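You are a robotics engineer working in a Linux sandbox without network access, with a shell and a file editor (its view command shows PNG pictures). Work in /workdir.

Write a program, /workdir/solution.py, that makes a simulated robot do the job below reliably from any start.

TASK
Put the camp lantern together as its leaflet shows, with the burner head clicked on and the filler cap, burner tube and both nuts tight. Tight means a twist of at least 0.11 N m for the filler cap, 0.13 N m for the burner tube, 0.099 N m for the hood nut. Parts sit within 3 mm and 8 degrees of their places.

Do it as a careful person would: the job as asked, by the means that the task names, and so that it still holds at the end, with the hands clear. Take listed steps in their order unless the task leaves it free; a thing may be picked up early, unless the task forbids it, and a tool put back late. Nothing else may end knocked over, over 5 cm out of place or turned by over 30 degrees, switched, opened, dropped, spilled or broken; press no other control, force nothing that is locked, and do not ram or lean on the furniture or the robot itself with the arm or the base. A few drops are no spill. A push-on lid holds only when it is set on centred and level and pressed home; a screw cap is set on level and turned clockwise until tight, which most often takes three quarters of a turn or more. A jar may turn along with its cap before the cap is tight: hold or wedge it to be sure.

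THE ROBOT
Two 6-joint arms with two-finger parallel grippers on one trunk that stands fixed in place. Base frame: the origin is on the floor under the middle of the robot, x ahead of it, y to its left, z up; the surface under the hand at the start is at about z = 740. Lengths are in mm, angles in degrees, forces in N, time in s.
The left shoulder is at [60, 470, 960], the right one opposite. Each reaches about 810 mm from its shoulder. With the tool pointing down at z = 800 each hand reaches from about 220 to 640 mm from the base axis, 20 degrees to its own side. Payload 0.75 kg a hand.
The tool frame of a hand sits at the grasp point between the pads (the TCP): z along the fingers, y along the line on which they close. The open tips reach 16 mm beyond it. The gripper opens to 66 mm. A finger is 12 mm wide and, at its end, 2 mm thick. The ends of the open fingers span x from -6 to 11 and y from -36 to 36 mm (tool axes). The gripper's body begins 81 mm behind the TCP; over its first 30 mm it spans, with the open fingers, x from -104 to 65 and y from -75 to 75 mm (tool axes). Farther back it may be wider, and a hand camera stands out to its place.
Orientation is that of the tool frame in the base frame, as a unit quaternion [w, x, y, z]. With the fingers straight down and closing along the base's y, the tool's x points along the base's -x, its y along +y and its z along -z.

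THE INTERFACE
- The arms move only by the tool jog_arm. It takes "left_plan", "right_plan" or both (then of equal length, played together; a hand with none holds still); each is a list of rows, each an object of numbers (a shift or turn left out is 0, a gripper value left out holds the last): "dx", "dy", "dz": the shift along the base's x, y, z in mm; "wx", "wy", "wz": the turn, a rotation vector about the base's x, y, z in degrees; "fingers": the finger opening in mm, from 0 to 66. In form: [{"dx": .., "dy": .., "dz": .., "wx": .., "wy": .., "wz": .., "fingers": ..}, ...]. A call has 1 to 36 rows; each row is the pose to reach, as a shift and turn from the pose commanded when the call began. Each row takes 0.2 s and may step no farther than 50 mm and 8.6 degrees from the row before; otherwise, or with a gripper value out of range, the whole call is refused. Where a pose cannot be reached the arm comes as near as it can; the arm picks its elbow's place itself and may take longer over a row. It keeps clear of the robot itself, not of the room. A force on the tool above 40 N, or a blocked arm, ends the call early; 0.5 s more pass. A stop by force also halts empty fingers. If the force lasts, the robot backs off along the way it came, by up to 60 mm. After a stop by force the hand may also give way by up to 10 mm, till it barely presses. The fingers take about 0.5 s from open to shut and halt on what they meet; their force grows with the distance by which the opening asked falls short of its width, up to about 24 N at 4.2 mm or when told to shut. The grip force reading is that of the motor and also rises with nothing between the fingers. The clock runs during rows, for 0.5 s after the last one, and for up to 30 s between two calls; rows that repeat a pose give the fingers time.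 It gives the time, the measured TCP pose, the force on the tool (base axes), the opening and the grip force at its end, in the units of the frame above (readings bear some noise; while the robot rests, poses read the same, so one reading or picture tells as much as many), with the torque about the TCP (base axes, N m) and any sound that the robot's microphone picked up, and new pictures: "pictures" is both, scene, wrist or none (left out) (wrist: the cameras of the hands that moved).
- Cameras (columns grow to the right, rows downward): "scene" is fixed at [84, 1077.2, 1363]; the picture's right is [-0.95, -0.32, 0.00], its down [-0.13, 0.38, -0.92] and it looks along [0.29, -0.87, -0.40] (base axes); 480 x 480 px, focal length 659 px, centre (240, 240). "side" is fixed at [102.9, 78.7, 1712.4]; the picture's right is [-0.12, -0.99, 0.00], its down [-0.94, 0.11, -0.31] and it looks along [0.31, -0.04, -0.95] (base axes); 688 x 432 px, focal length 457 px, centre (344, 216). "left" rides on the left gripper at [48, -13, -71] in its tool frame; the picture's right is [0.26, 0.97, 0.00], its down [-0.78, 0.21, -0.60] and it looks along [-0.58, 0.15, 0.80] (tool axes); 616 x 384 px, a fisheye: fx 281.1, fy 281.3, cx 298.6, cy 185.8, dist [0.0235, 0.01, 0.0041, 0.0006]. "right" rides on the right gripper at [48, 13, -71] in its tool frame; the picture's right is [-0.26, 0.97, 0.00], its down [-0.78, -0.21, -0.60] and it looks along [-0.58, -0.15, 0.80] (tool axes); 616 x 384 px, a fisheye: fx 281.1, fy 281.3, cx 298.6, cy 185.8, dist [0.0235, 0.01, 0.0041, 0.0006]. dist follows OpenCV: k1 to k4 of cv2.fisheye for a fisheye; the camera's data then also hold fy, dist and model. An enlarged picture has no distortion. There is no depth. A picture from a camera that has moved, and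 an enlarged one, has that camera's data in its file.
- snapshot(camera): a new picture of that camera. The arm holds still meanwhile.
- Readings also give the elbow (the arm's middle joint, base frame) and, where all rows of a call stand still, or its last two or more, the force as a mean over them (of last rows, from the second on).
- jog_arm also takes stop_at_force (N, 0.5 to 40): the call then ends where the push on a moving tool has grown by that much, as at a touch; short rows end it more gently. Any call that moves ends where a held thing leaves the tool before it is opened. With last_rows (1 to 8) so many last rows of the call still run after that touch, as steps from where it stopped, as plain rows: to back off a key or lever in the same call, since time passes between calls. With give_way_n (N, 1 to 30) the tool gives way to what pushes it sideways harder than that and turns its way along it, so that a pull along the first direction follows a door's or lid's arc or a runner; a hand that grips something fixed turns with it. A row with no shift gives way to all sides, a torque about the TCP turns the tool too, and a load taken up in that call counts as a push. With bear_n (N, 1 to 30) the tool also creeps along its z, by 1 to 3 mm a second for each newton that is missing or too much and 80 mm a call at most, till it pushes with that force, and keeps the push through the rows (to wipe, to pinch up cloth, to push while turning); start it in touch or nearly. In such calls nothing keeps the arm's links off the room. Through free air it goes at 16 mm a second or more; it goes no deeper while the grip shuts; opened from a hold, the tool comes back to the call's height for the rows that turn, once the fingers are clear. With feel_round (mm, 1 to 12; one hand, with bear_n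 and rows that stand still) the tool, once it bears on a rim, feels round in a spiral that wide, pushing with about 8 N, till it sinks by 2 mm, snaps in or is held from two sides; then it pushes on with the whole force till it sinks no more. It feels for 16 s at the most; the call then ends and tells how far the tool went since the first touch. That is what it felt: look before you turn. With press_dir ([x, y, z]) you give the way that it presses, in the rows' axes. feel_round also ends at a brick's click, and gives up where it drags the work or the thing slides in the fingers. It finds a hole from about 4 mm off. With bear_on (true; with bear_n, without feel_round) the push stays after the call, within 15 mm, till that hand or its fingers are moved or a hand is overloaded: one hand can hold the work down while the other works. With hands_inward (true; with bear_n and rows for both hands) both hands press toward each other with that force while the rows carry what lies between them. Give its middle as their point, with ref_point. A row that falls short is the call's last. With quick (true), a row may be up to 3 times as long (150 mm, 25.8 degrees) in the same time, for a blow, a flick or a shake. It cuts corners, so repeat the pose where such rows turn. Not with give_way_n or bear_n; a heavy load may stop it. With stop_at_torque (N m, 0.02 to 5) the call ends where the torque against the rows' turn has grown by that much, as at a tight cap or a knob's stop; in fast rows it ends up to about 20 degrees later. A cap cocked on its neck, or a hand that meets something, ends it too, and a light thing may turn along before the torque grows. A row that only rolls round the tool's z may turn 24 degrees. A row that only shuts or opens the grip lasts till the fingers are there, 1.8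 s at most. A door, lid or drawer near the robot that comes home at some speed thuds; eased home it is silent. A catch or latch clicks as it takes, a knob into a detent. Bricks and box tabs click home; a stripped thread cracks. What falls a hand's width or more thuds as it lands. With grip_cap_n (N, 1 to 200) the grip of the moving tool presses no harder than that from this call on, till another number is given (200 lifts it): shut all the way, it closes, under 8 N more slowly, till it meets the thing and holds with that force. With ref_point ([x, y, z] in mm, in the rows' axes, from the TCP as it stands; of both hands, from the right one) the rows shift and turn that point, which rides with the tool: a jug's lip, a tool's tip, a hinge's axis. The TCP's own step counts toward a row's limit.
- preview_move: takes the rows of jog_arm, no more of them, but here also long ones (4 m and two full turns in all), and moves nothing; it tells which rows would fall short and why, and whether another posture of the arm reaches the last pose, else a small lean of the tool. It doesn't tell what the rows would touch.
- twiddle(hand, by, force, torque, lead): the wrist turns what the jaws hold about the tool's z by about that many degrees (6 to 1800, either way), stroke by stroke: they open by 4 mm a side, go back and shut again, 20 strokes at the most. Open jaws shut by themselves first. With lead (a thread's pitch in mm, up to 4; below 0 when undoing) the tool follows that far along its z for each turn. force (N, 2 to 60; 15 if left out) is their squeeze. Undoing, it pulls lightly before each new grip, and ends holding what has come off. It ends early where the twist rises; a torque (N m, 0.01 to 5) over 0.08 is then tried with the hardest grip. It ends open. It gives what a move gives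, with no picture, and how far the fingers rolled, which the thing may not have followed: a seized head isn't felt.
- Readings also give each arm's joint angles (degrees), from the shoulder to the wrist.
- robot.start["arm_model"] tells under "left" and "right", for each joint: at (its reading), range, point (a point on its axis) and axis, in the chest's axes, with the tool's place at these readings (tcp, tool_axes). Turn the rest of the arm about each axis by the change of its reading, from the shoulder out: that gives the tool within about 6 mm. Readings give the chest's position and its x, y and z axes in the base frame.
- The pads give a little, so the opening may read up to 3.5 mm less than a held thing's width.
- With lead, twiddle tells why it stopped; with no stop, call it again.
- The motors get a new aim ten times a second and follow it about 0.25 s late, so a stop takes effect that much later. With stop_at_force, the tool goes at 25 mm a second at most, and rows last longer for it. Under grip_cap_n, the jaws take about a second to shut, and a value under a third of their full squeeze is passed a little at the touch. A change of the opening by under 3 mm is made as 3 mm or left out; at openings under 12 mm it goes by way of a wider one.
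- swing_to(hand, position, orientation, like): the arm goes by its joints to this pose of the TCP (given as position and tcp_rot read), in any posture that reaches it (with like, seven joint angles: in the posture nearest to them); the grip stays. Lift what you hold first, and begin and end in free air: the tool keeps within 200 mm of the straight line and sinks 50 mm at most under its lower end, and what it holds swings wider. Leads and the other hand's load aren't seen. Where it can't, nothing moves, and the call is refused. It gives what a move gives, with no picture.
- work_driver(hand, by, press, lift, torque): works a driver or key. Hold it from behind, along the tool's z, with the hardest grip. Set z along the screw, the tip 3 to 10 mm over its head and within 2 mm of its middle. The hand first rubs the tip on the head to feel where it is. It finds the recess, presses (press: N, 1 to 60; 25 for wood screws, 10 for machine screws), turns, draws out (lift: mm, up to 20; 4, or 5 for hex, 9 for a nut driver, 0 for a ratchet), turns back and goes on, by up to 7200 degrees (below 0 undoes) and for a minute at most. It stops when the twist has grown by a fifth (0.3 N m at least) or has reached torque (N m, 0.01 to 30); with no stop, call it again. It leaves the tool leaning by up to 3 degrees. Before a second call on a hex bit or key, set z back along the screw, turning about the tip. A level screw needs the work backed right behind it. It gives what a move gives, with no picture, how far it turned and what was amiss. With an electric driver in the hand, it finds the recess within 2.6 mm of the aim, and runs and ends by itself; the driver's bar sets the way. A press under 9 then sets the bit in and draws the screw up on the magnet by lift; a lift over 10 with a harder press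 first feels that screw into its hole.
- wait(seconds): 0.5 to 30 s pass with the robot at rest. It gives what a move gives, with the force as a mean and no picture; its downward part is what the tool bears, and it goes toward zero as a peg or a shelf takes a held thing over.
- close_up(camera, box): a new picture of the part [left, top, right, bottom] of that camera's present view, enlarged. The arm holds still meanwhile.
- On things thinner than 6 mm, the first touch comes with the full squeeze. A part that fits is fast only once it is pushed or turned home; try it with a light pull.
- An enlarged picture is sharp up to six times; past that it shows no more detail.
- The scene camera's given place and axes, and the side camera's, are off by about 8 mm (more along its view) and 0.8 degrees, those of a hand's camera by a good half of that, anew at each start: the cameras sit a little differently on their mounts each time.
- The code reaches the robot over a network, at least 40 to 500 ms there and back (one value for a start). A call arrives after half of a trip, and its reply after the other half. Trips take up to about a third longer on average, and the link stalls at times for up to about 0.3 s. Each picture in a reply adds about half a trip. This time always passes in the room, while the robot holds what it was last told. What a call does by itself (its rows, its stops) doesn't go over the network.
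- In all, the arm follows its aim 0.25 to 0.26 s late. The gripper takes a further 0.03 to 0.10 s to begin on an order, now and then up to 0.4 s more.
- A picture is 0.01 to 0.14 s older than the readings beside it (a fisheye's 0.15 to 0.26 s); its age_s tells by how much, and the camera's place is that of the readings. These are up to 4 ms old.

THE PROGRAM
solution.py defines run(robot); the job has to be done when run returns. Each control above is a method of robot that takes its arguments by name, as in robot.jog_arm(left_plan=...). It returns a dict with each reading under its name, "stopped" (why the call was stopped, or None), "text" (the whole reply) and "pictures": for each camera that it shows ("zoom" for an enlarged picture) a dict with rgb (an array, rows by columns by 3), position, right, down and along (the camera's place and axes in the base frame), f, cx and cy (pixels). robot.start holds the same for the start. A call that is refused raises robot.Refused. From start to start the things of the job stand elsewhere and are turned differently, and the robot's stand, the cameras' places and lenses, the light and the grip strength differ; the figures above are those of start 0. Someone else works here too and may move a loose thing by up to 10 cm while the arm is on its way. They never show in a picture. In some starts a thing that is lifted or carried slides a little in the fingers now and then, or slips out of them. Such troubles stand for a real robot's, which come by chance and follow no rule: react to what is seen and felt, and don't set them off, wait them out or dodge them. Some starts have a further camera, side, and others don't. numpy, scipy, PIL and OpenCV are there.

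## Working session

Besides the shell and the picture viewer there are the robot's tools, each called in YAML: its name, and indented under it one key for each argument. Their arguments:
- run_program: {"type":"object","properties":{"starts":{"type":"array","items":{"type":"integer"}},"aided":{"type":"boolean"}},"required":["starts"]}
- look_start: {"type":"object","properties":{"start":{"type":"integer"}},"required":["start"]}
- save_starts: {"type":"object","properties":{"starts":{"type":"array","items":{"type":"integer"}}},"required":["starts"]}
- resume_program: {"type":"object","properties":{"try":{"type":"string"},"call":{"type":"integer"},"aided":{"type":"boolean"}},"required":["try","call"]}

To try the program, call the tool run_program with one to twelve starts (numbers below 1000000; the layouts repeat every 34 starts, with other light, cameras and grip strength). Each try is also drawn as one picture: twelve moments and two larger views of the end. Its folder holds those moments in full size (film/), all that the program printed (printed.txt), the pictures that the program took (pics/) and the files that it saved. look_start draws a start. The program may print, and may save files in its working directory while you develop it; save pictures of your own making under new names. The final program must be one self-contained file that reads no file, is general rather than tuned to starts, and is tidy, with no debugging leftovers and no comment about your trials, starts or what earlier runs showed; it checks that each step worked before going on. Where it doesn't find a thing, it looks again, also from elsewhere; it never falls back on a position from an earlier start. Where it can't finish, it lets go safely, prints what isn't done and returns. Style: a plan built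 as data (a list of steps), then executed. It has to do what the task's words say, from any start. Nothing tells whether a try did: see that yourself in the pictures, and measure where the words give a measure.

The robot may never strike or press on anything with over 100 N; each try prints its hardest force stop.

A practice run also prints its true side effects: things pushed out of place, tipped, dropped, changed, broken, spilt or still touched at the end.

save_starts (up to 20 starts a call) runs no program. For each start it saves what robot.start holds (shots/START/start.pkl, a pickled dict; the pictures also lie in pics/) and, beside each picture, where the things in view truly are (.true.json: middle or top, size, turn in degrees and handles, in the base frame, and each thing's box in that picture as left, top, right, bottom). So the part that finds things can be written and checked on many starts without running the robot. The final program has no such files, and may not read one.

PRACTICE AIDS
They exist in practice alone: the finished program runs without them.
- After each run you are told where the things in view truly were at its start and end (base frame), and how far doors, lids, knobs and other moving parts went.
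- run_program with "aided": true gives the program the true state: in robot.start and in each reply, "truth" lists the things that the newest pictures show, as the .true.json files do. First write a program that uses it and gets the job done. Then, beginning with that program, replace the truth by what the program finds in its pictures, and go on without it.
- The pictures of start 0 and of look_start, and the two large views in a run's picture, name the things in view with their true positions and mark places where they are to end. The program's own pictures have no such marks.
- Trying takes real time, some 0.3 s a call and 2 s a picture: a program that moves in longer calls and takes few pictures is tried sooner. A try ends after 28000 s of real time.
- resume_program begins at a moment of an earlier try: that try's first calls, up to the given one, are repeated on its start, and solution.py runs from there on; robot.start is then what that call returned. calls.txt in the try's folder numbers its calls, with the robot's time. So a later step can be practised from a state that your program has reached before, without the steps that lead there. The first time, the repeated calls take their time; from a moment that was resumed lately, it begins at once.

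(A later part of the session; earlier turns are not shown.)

run_program:
  starts: [196,197,198,199,200,201,202,203,204,205,206,207]

```text
start 196: the program ran to its end; ended at 2843 s after 1901 calls; force stops 0; side effects: none; picture: runs/049_start196/film.png
truly, at the start (base frame, mm): pump plunger middle [330.0, 153.0, 770.0], turned -88.0 degrees; slotted collar middle [549.0, 122.0, 754.0], turned -107.0 degrees; lantern frame middle [464.0, -145.0, 782.0], turned -69.0 degrees; hard mantle middle [552.0, 190.0, 754.0], turned -100.0 degrees; glass globe middle [510.0, -303.0, 774.0], turned -60.0 degrees; lantern hood middle [604.0, -133.0, 748.0], turned -89.0 degrees; filler cap middle [333.0, 95.0, 774.0], turned -88.0 degrees; burner tube middle [335.0, 38.0, 781.0], turned -88.0 degrees; burner head middle [411.0, 40.0, 774.0], turned -88.0 degrees; hood nut middle [406.0, 156.0, 777.0], turned -88.0 degrees; hood nut middle [409.0, 98.0, 777.0], turned -88.0 degrees; drilled parts block middle [371.0, 97.0, 757.0], turned -88.0 degrees; lantern tank middle [523.0, 0.0, 789.0], turned -90.0 degrees; friction plate middle [460.0, -438.0, 754.0], turned -76.0 degrees
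truly, at the end (base frame, mm): pump plunger middle [335.0, 298.0, 786.0], turned -174.0 degrees; slotted collar middle [297.0, 286.0, 806.0], turned -93.0 degrees; lantern frame middle [297.0, 287.0, 862.0], turned 13.0 degrees; hard mantle middle [297.0, 286.0, 867.0], turned -56.0 degrees; glass globe middle [297.0, 286.0, 857.0], turned 35.0 degrees; lantern hood middle [297.0, 287.0, 899.0], turned 12.0 degrees; filler cap middle [257.0, 275.0, 800.0], turned 172.0 degrees; burner tube middle [297.0, 287.0, 842.0], turned 155.0 degrees; burner head middle [297.0, 287.0, 857.0], turned -14.0 degrees; hood nut middle [261.0, 278.0, 904.0], turned 132.0 degrees; hood nut middle [333.0, 295.0, 904.0], turned -75.0 degrees; lantern tank middle [295.0, 293.0, 789.0], turned -164.0 degrees; friction plate middle [460.0, -438.0, 754.0], turned -76.0 degrees; long plate rest middle [460.0, -510.0, 746.0], turned -90.0 degrees; friction plate middle [460.0, -582.0, 754.0], turned -90.0 degrees; drilled parts block middle [369.0, 99.0, 757.0], turned -87.0 degrees

start 197: the program ran to its end; ended at 2692 s after 1573 calls; force stops 0; side effects: none; picture: runs/049_start197/film.png
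truly, at the start (base frame, mm): pump plunger middle [350.0, 282.0, 770.0], turned -92.0 degrees; slotted collar middle [585.0, 303.0, 754.0], turned -111.0 degrees; lantern frame middle [417.0, -82.0, 782.0], turned -101.0 degrees; hard mantle middle [607.0, 153.0, 754.0], turned -103.0 degrees; glass globe middle [465.0, -203.0, 774.0], turned -100.0 degrees; lantern hood middle [581.0, -180.0, 748.0], turned -118.0 degrees; filler cap middle [348.0, 225.0, 774.0], turned -92.0 degrees; burner tube middle [346.0, 167.0, 781.0], turned -92.0 degrees; burner head middle [422.0, 164.0, 774.0], turned -92.0 degrees; hood nut middle [426.0, 280.0, 777.0], turned -92.0 degrees; hood nut middle [424.0, 222.0, 777.0], turned -92.0 degrees; drilled parts block middle [386.0, 223.0, 757.0], turned -92.0 degrees; lantern tank middle [523.0, 50.0, 789.0], turned -90.0 degrees; friction plate middle [460.0, -388.0, 754.0], turned -76.0 degrees
truly, at the end (base frame, mm): pump plunger middle [325.0, 81.0, 786.0], turned -159.0 degrees; slotted collar middle [303.0, 47.0, 806.0], turned 175.0 degrees; lantern frame middle [303.0, 47.0, 862.0], turned -125.0 degrees; hard mantle middle [303.0, 48.0, 867.0], turned -16.0 degrees; glass globe middle [303.0, 46.0, 857.0], turned -75.0 degrees; lantern hood middle [303.0, 47.0, 899.0], turned -125.0 degrees; filler cap middle [280.0, 13.0, 800.0], turned -174.0 degrees; burner tube middle [303.0, 47.0, 842.0], turned 163.0 degrees; burner head middle [303.0, 47.0, 857.0], turned -174.0 degrees; hood nut middle [324.0, 78.0, 904.0], turned 154.0 degrees; hood nut middle [282.0, 17.0, 904.0], turned 128.0 degrees; drilled parts block middle [387.0, 223.0, 757.0], turned -92.0 degrees; friction plate middle [460.0, -388.0, 754.0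], turned -76.0 degrees; long plate rest middle [460.0, -460.0, 746.0], turned -90.0 degrees; friction plate middle [460.0, -532.0, 754.0], turned -90.0 degrees; lantern tank middle [297.0, 51.0, 789.0], turned -123.0 degrees

start 198: the program ran to its end; ended at 2484 s after 1645 calls; force stops 0; side effects: none; picture: runs/049_start198/film.png
truly, at the start (base frame, mm): pump plunger middle [456.0, 335.0, 770.0], turned -91.0 degrees; slotted collar middle [682.0, 329.0, 754.0], turned -124.0 degrees; lantern frame middle [450.0, 2.0, 782.0], turned -79.0 degrees; hard mantle middle [591.0, 217.0, 754.0], turned -68.0 degrees; glass globe middle [489.0, -161.0, 774.0], turned -108.0 degrees; lantern hood middle [608.0, -88.0, 748.0], turned -133.0 degrees; filler cap middle [455.0, 277.0, 774.0], turned -91.0 degrees; burner tube middle [454.0, 219.0, 781.0], turned -91.0 degrees; burner head middle [530.0, 217.0, 774.0], turned -91.0 degrees; hood nut middle [532.0, 333.0, 777.0], turned -91.0 degrees; hood nut middle [531.0, 275.0, 777.0], turned -91.0 degrees; drilled parts block middle [493.0, 276.0, 757.0], turned -91.0 degrees; lantern tank middle [623.0, 100.0, 789.0], turned -90.0 degrees; friction plate middle [560.0, -338.0, 754.0], turned -76.0 degrees
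truly, at the end (base frame, mm): pump plunger middle [320.0, 77.0, 786.0], turned -162.0 degrees; slotted collar middle [313.0, 38.0, 806.0], turned -48.0 degrees; lantern frame middle [313.0, 38.0, 862.0], turned -102.0 degrees; hard mantle middle [312.0, 37.0, 867.0], turned -149.0 degrees; glass globe middle [313.0, 37.0, 857.0], turned -69.0 degrees; lantern hood middle [313.0, 39.0, 899.0], turned -103.0 degrees; filler cap middle [304.0, -2.0, 800.0], turned -171.0 degrees; burner tube middle [312.0, 38.0, 842.0], turned 173.0 degrees; burner head middle [312.0, 38.0, 857.0], turned -171.0 degrees; hood nut middle [320.0, 74.0, 904.0], turned 154.0 degrees; hood nut middle [305.0, 2.0, 904.0], turned 140.0 degrees; drilled parts block middle [493.0, 276.0, 757.0], turned -91.0 degrees; friction plate middle [560.0, -338.0, 754.0], turned -76.0 degrees; long plate rest middle [560.0, -410.0, 746.0], turned -90.0 degrees; friction plate middle [560.0, -482.0, 754.0], turned -90.0 degrees; lantern tank middle [306.0, 39.0, 789.0], turned -102.0 degrees

start 199: the program ran to its end; ended at 2581 s after 1657 calls; force stops 0; side effects: none; picture: runs/049_start199/film.png
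truly, at the start (base frame, mm): pump plunger middle [407.0, 276.0, 770.0], turned -72.0 degrees; slotted collar middle [710.0, 292.0, 754.0], turned -70.0 degrees; lantern frame middle [509.0, -90.0, 782.0], turned -75.0 degrees; hard mantle middle [636.0, 151.0, 754.0], turned -97.0 degrees; glass globe middle [469.0, -194.0, 774.0], turned -70.0 degrees; lantern hood middle [663.0, -115.0, 748.0], turned -104.0 degrees; filler cap middle [425.0, 220.0, 774.0], turned -72.0 degrees; burner tube middle [444.0, 165.0, 781.0], turned -72.0 degrees; burner head middle [516.0, 189.0, 774.0], turned -72.0 degrees; hood nut middle [479.0, 299.0, 777.0], turned -72.0 degrees; hood nut middle [498.0, 244.0, 777.0], turned -72.0 degrees; drilled parts block middle [462.0, 232.0, 757.0], turned -72.0 degrees; lantern tank middle [573.0, 50.0, 789.0], turned -90.0 degrees; friction plate middle [510.0, -388.0, 754.0], turned -76.0 degrees
truly, at the end (base frame, mm): pump plunger middle [347.0, 93.0, 786.0], turned -139.0 degrees; slotted collar middle [326.0, 57.0, 806.0], turned -10.0 degrees; lantern frame middle [326.0, 57.0, 862.0], turned -121.0 degrees; hard mantle middle [327.0, 57.0, 867.0], turned -173.0 degrees; glass globe middle [326.0, 56.0, 857.0], turned -42.0 degrees; lantern hood middle [327.0, 58.0, 899.0], turned -121.0 degrees; filler cap middle [306.0, 22.0, 800.0], turned -158.0 degrees; burner tube middle [327.0, 57.0, 842.0], turned -161.0 degrees; burner head middle [327.0, 57.0, 857.0], turned -149.0 degrees; hood nut middle [345.0, 89.0, 904.0], turned 161.0 degrees; hood nut middle [308.0, 25.0, 904.0], turned 151.0 degrees; drilled parts block middle [460.0, 233.0, 757.0], turned -71.0 degrees; friction plate middle [510.0, -388.0, 754.0],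 turned -76.0 degrees; long plate rest middle [510.0, -460.0, 746.0], turned -90.0 degrees; friction plate middle [510.0, -532.0, 754.0], turned -90.0 degrees; lantern tank middle [321.0, 60.0, 789.0], turned -120.0 degrees
put on the mantle: the mantle is not where it was

start 200: the program ran to its end; ended at 2674 s after 1591 calls; force stops 0; side effects: none; picture: runs/049_start200/film.png
truly, at the start (base frame, mm): pump plunger middle [375.0, 221.0, 770.0], turned -77.0 degrees; slotted collar middle [604.0, 237.0, 754.0], turned -116.0 degrees; lantern frame middle [485.0, -119.0, 782.0], turned -95.0 degrees; hard mantle middle [541.0, 135.0, 754.0], turned -104.0 degrees; glass globe middle [576.0, -306.0, 774.0], turned -96.0 degrees; lantern hood middle [611.0, -132.0, 748.0], turned -90.0 degrees; filler cap middle [388.0, 165.0, 774.0], turned -77.0 degrees; burner tube middle [401.0, 108.0, 781.0], turned -77.0 degrees; burner head middle [475.0, 126.0, 774.0], turned -77.0 degrees; hood nut middle [449.0, 239.0, 777.0], turned -77.0 degrees; hood nut middle [462.0, 182.0, 777.0], turned -77.0 degrees; drilled parts block middle [425.0, 174.0, 757.0], turned -77.0 degrees; lantern tank middle [523.0, 0.0, 789.0], turned -90.0 degrees; friction plate middle [460.0, -438.0, 754.0], turned -76.0 degrees
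truly, at the end (base frame, mm): pump plunger middle [313.0, 74.0, 786.0], turned -132.0 degrees; slotted collar middle [292.0, 39.0, 806.0], turned 171.0 degrees; lantern frame middle [292.0, 40.0, 862.0], turned -122.0 degrees; hard mantle middle [291.0, 39.0, 867.0], turned 135.0 degrees; glass globe middle [292.0, 39.0, 857.0], turned -60.0 degrees; lantern hood middle [292.0, 40.0, 899.0], turned -122.0 degrees; filler cap middle [270.0, 5.0, 800.0], turned -161.0 degrees; burner tube middle [292.0, 40.0, 842.0], turned -178.0 degrees; burner head middle [292.0, 40.0, 857.0], turned -152.0 degrees; hood nut middle [311.0, 71.0, 904.0], turned 157.0 degrees; hood nut middle [272.0, 8.0, 904.0], turned 151.0 degrees; friction plate middle [460.0, -438.0, 754.0], turned -76.0 degrees; long plate rest middle [460.0, -510.0, 746.0], turned -90.0 degrees; drilled parts block middle [426.0, 173.0, 757.0], turned -78.0 degrees; friction plate middle [460.0, -582.0, 754.0], turned -90.0 degrees; lantern tank middle [286.0, 43.0, 789.0], turned -122.0 degrees

start 201: the program ran to its end; ended at 2680 s after 1739 calls; force stops 0; side effects: none; picture: runs/049_start201/film.png
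truly, at the start (base frame, mm): pump plunger middle [374.0, 189.0, 770.0], turned -98.0 degrees; slotted collar middle [701.0, 228.0, 754.0], turned -62.0 degrees; lantern frame middle [398.0, -96.0, 782.0], turned -85.0 degrees; hard mantle middle [599.0, 97.0, 754.0], turned -106.0 degrees; glass globe middle [553.0, -248.0, 774.0], turned -63.0 degrees; lantern hood middle [666.0, -152.0, 748.0], turned -89.0 degrees; filler cap middle [366.0, 132.0, 774.0], turned -98.0 degrees; burner tube middle [359.0, 74.0, 781.0], turned -98.0 degrees; burner head middle [434.0, 64.0, 774.0], turned -98.0 degrees; hood nut middle [450.0, 179.0, 777.0], turned -98.0 degrees; hood nut middle [442.0, 121.0, 777.0], turned -98.0 degrees; drilled parts block middle [404.0, 127.0, 757.0], turned -98.0 degrees; lantern tank middle [573.0, 0.0, 789.0], turned -90.0 degrees; friction plate middle [510.0, -438.0, 754.0], turned -76.0 degrees; long plate rest middle [510.0, -510.0, 746.0], turned -90.0 degrees
truly, at the end (base frame, mm): pump plunger middle [289.0, 41.0, 786.0], turned -160.0 degrees; slotted collar middle [270.0, 6.0, 806.0], turned 178.0 degrees; lantern frame middle [270.0, 6.0, 862.0], turned -121.0 degrees; hard mantle middle [270.0, 5.0, 867.0], turned 166.0 degrees; glass globe middle [270.0, 6.0, 857.0], turned -24.0 degrees; lantern hood middle [271.0, 7.0, 899.0], turned 59.0 degrees; filler cap middle [249.0, -30.0, 800.0], turned -165.0 degrees; burner tube middle [270.0, 6.0, 842.0], turned 150.0 degrees; burner head middle [270.0, 6.0, 857.0], turned -169.0 degrees; hood nut middle [289.0, 38.0, 904.0], turned 159.0 degrees; hood nut middle [251.0, -26.0, 904.0], turned 140.0 degrees; friction plate middle [510.0, -438.0, 754.0], turned -76.0 degrees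; long plate rest middle [510.0, -510.0, 746.0], turned -90.0 degrees; drilled parts block middle [404.0, 127.0, 757.0], turned -98.0 degrees; friction plate middle [510.0, -582.0, 754.0], turned -90.0 degrees

start 202: the program ran to its end; ended at 2525 s after 1671 calls; force stops 0; side effects: none; picture: runs/049_start202/film.png
truly, at the start (base frame, mm): pump plunger middle [479.0, 322.0, 770.0], turned -88.0 degrees; slotted collar middle [698.0, 268.0, 754.0], turned -81.0 degrees; lantern frame middle [439.0, -11.0, 782.0], turned -96.0 degrees; hard mantle middle [644.0, 166.0, 754.0], turned -128.0 degrees; glass globe middle [428.0, -153.0, 774.0], turned -126.0 degrees; lantern hood middle [594.0, -84.0, 748.0], turned -69.0 degrees; filler cap middle [480.0, 264.0, 774.0], turned -88.0 degrees; burner tube middle [482.0, 206.0, 781.0], turned -88.0 degrees; burner head middle [558.0, 208.0, 774.0], turned -88.0 degrees; hood nut middle [555.0, 324.0, 777.0], turned -88.0 degrees; hood nut middle [556.0, 266.0, 777.0], turned -88.0 degrees; drilled parts block middle [518.0, 265.0, 757.0], turned -88.0 degrees; lantern tank middle [573.0, 50.0, 789.0], turned -90.0 degrees; friction plate middle [510.0, -388.0, 754.0], turned -76.0 degrees
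truly, at the end (base frame, mm): pump plunger middle [341.0, 94.0, 786.0], turned -169.0 degrees; slotted collar middle [322.0, 57.0, 806.0], turned 1.0 degrees; lantern frame middle [322.0, 57.0, 862.0], turned -119.0 degrees; hard mantle middle [323.0, 58.0, 867.0], turned -40.0 degrees; glass globe middle [323.0, 57.0, 857.0], turned -106.0 degrees; lantern hood middle [323.0, 58.0, 899.0], turned -119.0 degrees; filler cap middle [303.0, 21.0, 800.0], turned -175.0 degrees; burner tube middle [322.0, 57.0, 842.0], turned 168.0 degrees; burner head middle [322.0, 57.0, 857.0], turned 171.0 degrees; hood nut middle [340.0, 89.0, 904.0], turned 148.0 degrees; hood nut middle [304.0, 25.0, 904.0], turned 123.0 degrees; friction plate middle [510.0, -388.0, 754.0], turned -76.0 degrees; long plate rest middle [510.0, -460.0, 746.0], turned -90.0 degrees; drilled parts block middle [518.0, 266.0, 757.0], turned -88.0 degrees; friction plate middle [510.0, -532.0, 754.0], turned -90.0 degrees; lantern tank middle [316.0, 60.0, 789.0], turned -118.0 degrees

start 203: the program ran to its end; ended at 3137 s after 1709 calls; force stops 0; side effects: none; picture: runs/049_start203/film.png
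truly, at the start (base frame, mm): pump plunger middle [461.0, 238.0, 770.0], turned -80.0 degrees; slotted collar middle [669.0, 189.0, 754.0], turned -118.0 degrees; lantern frame middle [391.0, -11.0, 782.0], turned -77.0 degrees; hard mantle middle [697.0, 116.0, 754.0], turned -76.0 degrees; glass globe middle [529.0, -281.0, 774.0], turned -70.0 degrees; lantern hood middle [640.0, -225.0, 748.0], turned -100.0 degrees; filler cap middle [471.0, 181.0, 774.0], turned -80.0 degrees; burner tube middle [481.0, 123.0, 781.0], turned -80.0 degrees; burner head middle [556.0, 137.0, 774.0], turned -80.0 degrees; hood nut middle [536.0, 251.0, 777.0], turned -80.0 degrees; hood nut middle [546.0, 194.0, 777.0], turned -80.0 degrees; drilled parts block middle [508.0, 187.0, 757.0], turned -80.0 degrees; lantern tank middle [573.0, 0.0, 789.0], turned -90.0 degrees
truly, at the end (base frame, mm): pump plunger middle [289.0, 104.0, 786.0], turned -152.0 degrees; slotted collar middle [268.0, 69.0, 806.0], turned 179.0 degrees; lantern frame middle [268.0, 69.0, 862.0], turned -125.0 degrees; hard mantle middle [268.0, 68.0, 867.0], turned -167.0 degrees; glass globe middle [268.0, 68.0, 857.0], turned -35.0 degrees; lantern hood middle [268.0, 70.0, 899.0], turned -125.0 degrees; filler cap middle [247.0, 34.0, 800.0], turned -170.0 degrees; burner tube middle [268.0, 69.0, 842.0], turned -175.0 degrees; burner head middle [268.0, 69.0, 857.0], turned -172.0 degrees; hood nut middle [289.0, 100.0, 904.0], turned 172.0 degrees; hood nut middle [247.0, 39.0, 904.0], turned 139.0 degrees; friction plate middle [510.0, -438.0, 754.0], turned -76.0 degrees; long plate rest middle [510.0, -510.0, 746.0], turned -90.0 degrees; lantern tank middle [262.0, 73.0, 789.0], turned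 -121.0 degrees; drilled parts block middle [509.0, 187.0, 757.0], turned -80.0 degrees; friction plate middle [510.0, -582.0, 754.0], turned -90.0 degrees
put on the collar: the collar is not where it was

start 204: the program ran to its end; ended at 2730 s after 1662 calls; force stops 0; side effects: none; picture: runs/049_start204/film.png
truly, at the start (base frame, mm): pump plunger middle [329.0, 154.0, 770.0], turned -85.0 degrees; slotted collar middle [589.0, 296.0, 754.0], turned -55.0 degrees; lantern frame middle [396.0, -55.0, 782.0], turned -89.0 degrees; hard mantle middle [624.0, 164.0, 754.0], turned -100.0 degrees; glass globe middle [542.0, -259.0, 774.0], turned -75.0 degrees; lantern hood middle [574.0, -118.0, 748.0], turned -76.0 degrees; filler cap middle [333.0, 96.0, 774.0], turned -85.0 degrees; burner tube middle [338.0, 38.0, 781.0], turned -85.0 degrees; burner head middle [414.0, 44.0, 774.0], turned -85.0 degrees; hood nut middle [404.0, 160.0, 777.0], turned -85.0 degrees; hood nut middle [409.0, 102.0, 777.0], turned -85.0 degrees; drilled parts block middle [371.0, 99.0, 757.0], turned -85.0 degrees; lantern tank middle [523.0, 50.0, 789.0], turned -90.0 degrees; friction plate middle [460.0, -388.0, 754.0], turned -76.0 degrees; long plate rest middle [460.0, -460.0, 746.0], turned -90.0 degrees
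truly, at the end (base frame, mm): pump plunger middle [497.0, 299.0, 786.0], turned -128.0 degrees; slotted collar middle [476.0, 265.0, 806.0], turned -128.0 degrees; lantern frame middle [475.0, 265.0, 862.0], turned 56.0 degrees; hard mantle middle [475.0, 265.0, 867.0], turned -16.0 degrees; glass globe middle [475.0, 264.0, 857.0], turned 59.0 degrees; lantern hood middle [475.0, 265.0, 899.0], turned -124.0 degrees; filler cap middle [453.0, 230.0, 800.0], turned -150.0 degrees; burner tube middle [475.0, 265.0, 842.0], turned -167.0 degrees; burner head middle [475.0, 265.0, 857.0], turned -154.0 degrees; hood nut middle [454.0, 234.0, 904.0], turned -143.0 degrees; hood nut middle [496.0, 295.0, 904.0], turned 151.0 degrees; friction plate middle [460.0, -388.0, 754.0], turned -76.0 degrees; lantern tank middle [470.0, 269.0, 789.0], turned -123.0 degrees; long plate rest middle [460.0, -460.0, 746.0], turned -90.0 degrees; friction plate middle [460.0, -532.0, 754.0], turned -90.0 degrees; drilled parts block middle [371.0, 100.0, 757.0], turned -85.0 degrees

start 205: the program ran to its end; ended at 2759 s after 1644 calls; force stops 0; side effects: none; picture: runs/049_start205/film.png
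truly, at the start (base frame, mm): pump plunger middle [414.0, 252.0, 770.0], turned -123.0 degrees; slotted collar middle [618.0, 252.0, 754.0], turned -97.0 degrees; lantern frame middle [461.0, -133.0, 782.0], turned -63.0 degrees; hard mantle middle [558.0, 97.0, 754.0], turned -71.0 degrees; glass globe middle [596.0, -284.0, 774.0], turned -98.0 degrees; lantern hood middle [589.0, -169.0, 748.0], turned -103.0 degrees; filler cap middle [383.0, 203.0, 774.0], turned -123.0 degrees; burner tube middle [352.0, 154.0, 781.0], turned -123.0 degrees; burner head middle [416.0, 113.0, 774.0], turned -123.0 degrees; hood nut middle [478.0, 211.0, 777.0], turned -123.0 degrees; hood nut middle [447.0, 162.0, 777.0], turned -123.0 degrees; drilled parts block middle [415.0, 183.0, 757.0], turned -123.0 degrees; lantern tank middle [523.0, 0.0, 789.0], turned -90.0 degrees
truly, at the end (base frame, mm): pump plunger middle [330.0, 75.0, 786.0], turned 169.0 degrees; slotted collar middle [310.0, 40.0, 806.0], turned -159.0 degrees; lantern frame middle [309.0, 40.0, 862.0], turned -124.0 degrees; hard mantle middle [310.0, 40.0, 867.0], turned -150.0 degrees; glass globe middle [310.0, 41.0, 857.0], turned -75.0 degrees; lantern hood middle [310.0, 41.0, 899.0], turned -124.0 degrees; filler cap middle [289.0, 5.0, 800.0], turned 154.0 degrees; burner tube middle [310.0, 41.0, 842.0], turned 179.0 degrees; burner head middle [310.0, 41.0, 857.0], turned 171.0 degrees; hood nut middle [330.0, 71.0, 904.0], turned 133.0 degrees; hood nut middle [289.0, 10.0, 904.0], turned 100.0 degrees; friction plate middle [460.0, -438.0, 754.0], turned -76.0 degrees; long plate rest middle [460.0, -510.0, 746.0], turned -90.0 degrees; drilled parts block middle [415.0, 182.0, 757.0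], turned -123.0 degrees; friction plate middle [460.0, -582.0, 754.0], turned -90.0 degrees; lantern tank middle [304.0, 44.0, 789.0], turned -120.0 degrees
put on the globe: stopped in row 7 (right hand): the held thing left the tool; the commanded pose is now the measured one
put on the globe: cannot see the globe in the fingers

start 206: the program ran to its end; ended at 2398 s after 1601 calls; force stops 0; side effects: none; picture: runs/049_start206/film.png
truly, at the start (base frame, mm): pump plunger middle [499.0, 301.0, 770.0], turned -79.0 degrees; slotted collar middle [699.0, 298.0, 754.0], turned -90.0 degrees; lantern frame middle [419.0, -30.0, 782.0], turned -108.0 degrees; hard mantle middle [656.0, 146.0, 754.0], turned -84.0 degrees; glass globe middle [440.0, -188.0, 774.0], turned -115.0 degrees; lantern hood middle [564.0, -106.0, 748.0], turned -74.0 degrees; filler cap middle [509.0, 244.0, 774.0], turned -79.0 degrees; burner tube middle [520.0, 187.0, 781.0], turned -79.0 degrees; burner head middle [595.0, 200.0, 774.0], turned -79.0 degrees; hood nut middle [574.0, 315.0, 777.0], turned -79.0 degrees; hood nut middle [584.0, 257.0, 777.0], turned -79.0 degrees; drilled parts block middle [547.0, 251.0, 757.0], turned -79.0 degrees; lantern tank middle [573.0, 50.0, 789.0], turned -90.0 degrees
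truly, at the end (base frame, mm): pump plunger middle [354.0, 88.0, 786.0], turned -165.0 degrees; slotted collar middle [331.0, 54.0, 806.0], turned -17.0 degrees; lantern frame middle [331.0, 54.0, 862.0], turned -126.0 degrees; hard mantle middle [332.0, 54.0, 867.0], turned 160.0 degrees; glass globe middle [331.0, 53.0, 857.0], turned -98.0 degrees; lantern hood middle [332.0, 55.0, 899.0], turned -126.0 degrees; filler cap middle [307.0, 21.0, 800.0], turned -175.0 degrees; burner tube middle [331.0, 54.0, 842.0], turned 171.0 degrees; burner head middle [331.0, 54.0, 857.0], turned -175.0 degrees; hood nut middle [353.0, 84.0, 904.0], turned 150.0 degrees; hood nut middle [310.0, 24.0, 904.0], turned 113.0 degrees; friction plate middle [510.0, -388.0, 754.0], turned -76.0 degrees; long plate rest middle [510.0, -460.0, 746.0], turned -90.0 degrees; friction plate middle [510.0, -532.0, 754.0], turned -90.0 degrees; drilled parts block middle [543.0, 252.0, 757.0], turned -78.0 degrees; lantern tank middle [325.0, 58.0, 789.0], turned -125.0 degrees
put on the mantle: the mantle is not where it was

start 207: the program ran to its end; ended at 2935 s after 1716 calls; force stops 0; side effects: none; picture: runs/049_start207/film.png
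truly, at the start (base frame, mm): pump plunger middle [438.0, 267.0, 770.0], turned -60.0 degrees; slotted collar middle [688.0, 239.0, 754.0], turned -102.0 degrees; lantern frame middle [475.0, -75.0, 782.0], turned -93.0 degrees; hard mantle middle [693.0, 127.0, 754.0], turned -94.0 degrees; glass globe middle [513.0, -224.0, 774.0], turned -97.0 degrees; lantern hood middle [659.0, -143.0, 748.0], turned -78.0 degrees; filler cap middle [467.0, 217.0, 774.0], turned -60.0 degrees; burner tube middle [496.0, 167.0, 781.0], turned -60.0 degrees; burner head middle [562.0, 206.0, 774.0], turned -60.0 degrees; hood nut middle [503.0, 306.0, 777.0], turned -60.0 degrees; hood nut middle [533.0, 256.0, 777.0], turned -60.0 degrees; drilled parts block middle [500.0, 236.0, 757.0], turned -60.0 degrees; lantern tank middle [573.0, 50.0, 789.0], turned -90.0 degrees
truly, at the end (base frame, mm): pump plunger middle [329.0, 88.0, 786.0], turned -126.0 degrees; slotted collar middle [313.0, 50.0, 806.0], turned -27.0 degrees; lantern frame middle [313.0, 50.0, 862.0], turned -115.0 degrees; hard mantle middle [314.0, 50.0, 867.0], turned 173.0 degrees; glass globe middle [314.0, 50.0, 857.0], turned -61.0 degrees; lantern hood middle [314.0, 51.0, 899.0], turned -115.0 degrees; filler cap middle [296.0, 13.0, 800.0], turned -123.0 degrees; burner tube middle [313.0, 50.0, 842.0], turned 156.0 degrees; burner head middle [313.0, 50.0, 857.0], turned -143.0 degrees; hood nut middle [329.0, 84.0, 904.0], turned -172.0 degrees; hood nut middle [298.0, 17.0, 904.0], turned 167.0 degrees; friction plate middle [510.0, -388.0, 754.0], turned -76.0 degrees; long plate rest middle [510.0, -460.0, 746.0], turned -90.0 degrees; drilled parts block middle [500.0, 236.0, 757.0],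 turned -60.0 degrees; friction plate middle [510.0, -532.0, 754.0], turned -90.0 degrees; lantern tank middle [307.0, 53.0, 789.0], turned -114.0 degrees
screw on the burner tube: the tube is not where it was
```

View /workdir/runs/049_start205/film.png

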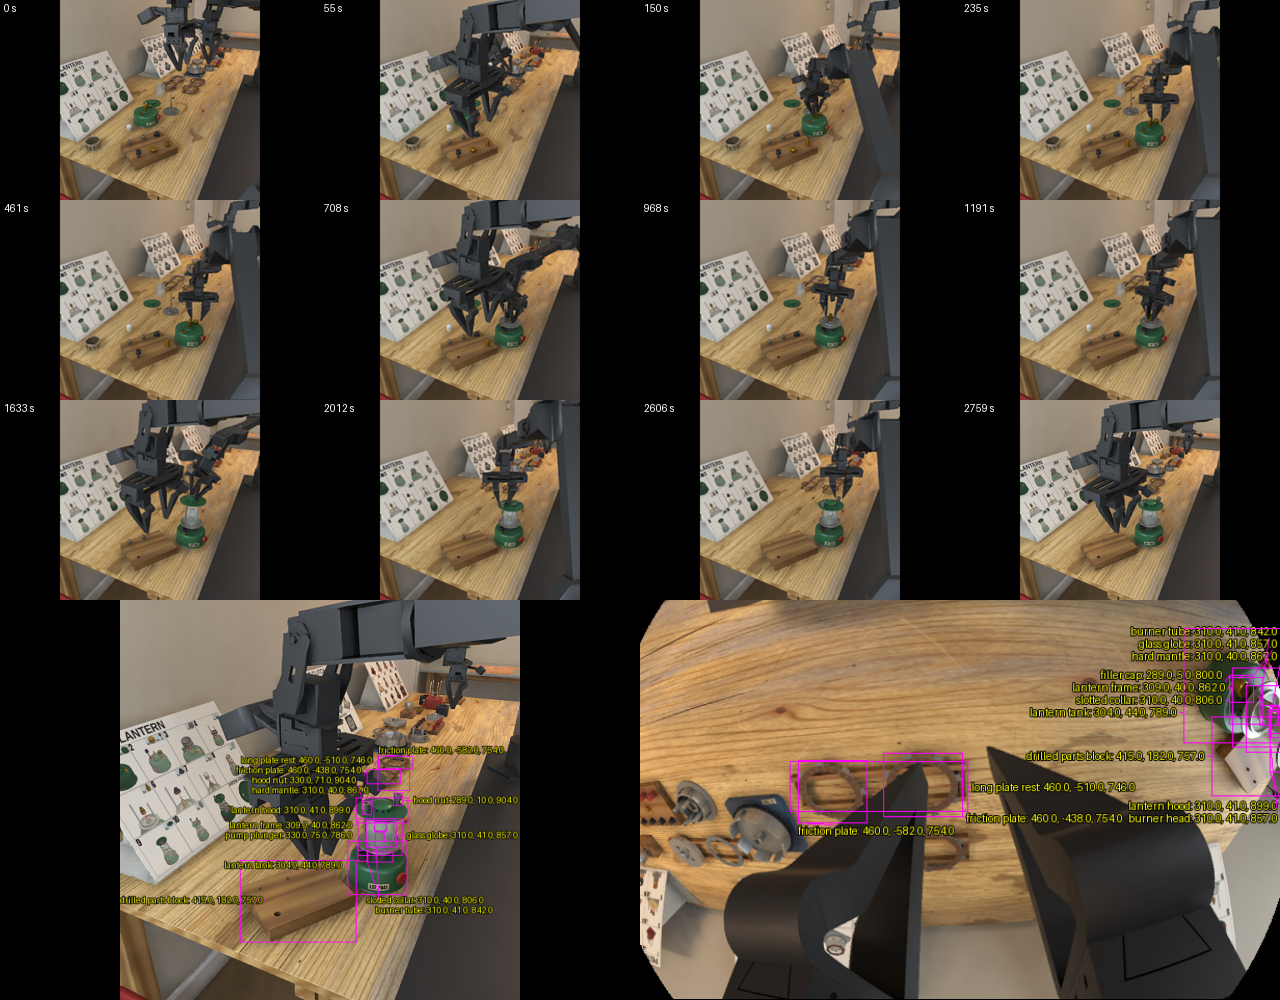

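```bash
cd /workdir && cmp solution.py dev/sol_049.py.txt && cmp solution.py runs/049_start207/solution.py && ls runs/049_start205 runs/049_start205/film && for s in $(seq 196 207); do echo "$s: $(cat runs/049_start$s/printed.txt | tr '\n' '|')"; done; head -5 runs/049_start205/calls.txt | cut -c1-300; sed -n 1,30p solution.py; grep -n "^ *#\|  # " solution.py | cut -c1-130 | head -80
```

```text
runs/049_start205:
calls.txt
film
film.png
pics
printed.txt
solution.py

runs/049_start205/film:
00_0s.png
01_55s.png
02_150s.png
03_235s.png
04_461s.png
05_708s.png
06_968s.png
07_1191s.png
08_1633s.png
09_2012s.png
10_2606s.png
11_2759s.png
196: 
197: 
198: 
199: put on the mantle: the mantle is not where it was|
200: 
201: 
202: 
203: put on the collar: the collar is not where it was|
204: 
205: put on the globe: stopped in row 7 (right hand): the held thing left the tool; the commanded pose is now the measured one|put on the globe: cannot see the globe in the fingers|
206: put on the mantle: the mantle is not where it was|
207: screw on the burner tube: the tube is not where it was|
1 4.3 s jog_arm
2 7.4 s jog_arm
3 8.8 s jog_arm
4 10.3 s jog_arm
5 11.5 s wait
"""Puts the camp lantern together as its leaflet shows.

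Every part is found by fitting the edges of its shape to the hand cameras'
pictures.  The tank is first slid to where both hands reach it from above;
then each part is taken, measured in the fingers, lined up with its seat,
set down and checked.  Lengths are in mm; poses are 4 x 4 matrices.
"""
import copy
import itertools
from dataclasses import dataclass
from functools import lru_cache

import cv2
import numpy as np
from scipy.sparse import coo_matrix, csgraph
from scipy.spatial import ConvexHull, cKDTree
from scipy.spatial.transform import Rotation


# ---------------------------------------------------------------- geometry

def pose(shift=(0, 0, 0), turn=(0, 0, 0)):
    """The pose with this shift and this rotation vector (degrees)."""
    T = np.eye(4)
    T[:3, :3] = Rotation.from_rotvec(np.array(turn, float), degrees=True).as_matrix()
    T[:3, 3] = shift
    return T


def spin(axis, degrees):
20:# ---------------------------------------------------------------- geometry
89:# ------------------------------------------------------------------ shapes
242:# ---------------------------------------------------------------- pictures
344:# ---------------------------------------------------------- fitting shapes
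483:# -------------------------------------------------------------- the things
486:ROD = 37.0      # from the lantern's axis to a rod
487:PORT = 41.1     # from the tank's axis to the pump bush and to the filler neck
488:BLOCK = (65, 85, 27)    # a top corner of the block that carries the small parts
543:# Where the small parts stand on the block.
559:    travel: float           # from where it is set on to its seat
560:    turn: float             # degrees that this takes
561:    stroke: float           # degrees that the fingers have room for, to either side
562:    tight: float            # N m
568:    width: float            # between the fingers
569:    tips: float             # height of the finger tips over its foot
570:    seat: tuple             # of its foot on the tank
571:    gates: tuple            # heights of its foot where it meets a narrow place
572:    depth: float = 3.0      # by which it sinks past such a place when it is in
573:    lean: float = 55        # of the hand that sets it on, at the most
574:    squeeze: float = 200    # of the grip, in N
575:    share: float = 0.4      # of its lines that show at the least, in the hand or on the tank
576:    framed: bool = False    # whether the frame, not the tank, sets its place
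577:    keyed: bool = False     # whether it goes on only in line with the rods
578:    blinds: bool = False    # whether it hides the tank from the camera while it is held
579:    across: tuple = ()      # turns of the hand against the part that may be used
580:    necks: tuple = ()       # (width, height) of thinner places, onto which the fingers may slide
581:    waist: float = 7        # height at which it is taken when it has fallen over
582:    tumbles: tuple = (90,)  # tilts at which it may come to rest after a fall
583:    stands: bool = True     # whether it can be stood on its foot
631:# ---------------------------------------------------------------- the arms
710:    STIFFNESS = 1.2     # N for each mm by which the shoulder aims into what it presses on
845:# --------------------------------------------------------------- the hands
957:# ------------------------------------------------------ searching the table
959:# Tints against the table's (log brightness, red to green, blue to green), and their range.
968:# The height and radius of each thing's patch as seen from above, and its tint.
1045:# ------------------------------------------------------- room for the hands
1047:SWINGS = {"tank": 180, "block": 180, "frame": 90, "hood": 90}     # of the things that aren't round
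1049:TRUNK = 115.0       # how far the robot's own front stands out
1074:        self.propped = set()    # parts that have fallen and lean on something
1075:        self.doubted = []       # places where a search has taken something else for a part
1283:# -------------------------------------------------------- a way for the tank
1285:FRONT, LEFT = 225.0, 315.0      # nothing is put nearer to the robot, or farther left
1406:# ----------------------------------------------------- looking and carrying
1408:# Poses of the left hand from which the table is searched; the right one mirrors them.
1753:# ------------------------------------------------------ putting it together
1755:# Offsets at which a part that stands on a rim is tried, in turn.
2000:# ---------------------------------------------------------------- the plan
2007:# What each step does, its actions, and the thing that they are done to.
```

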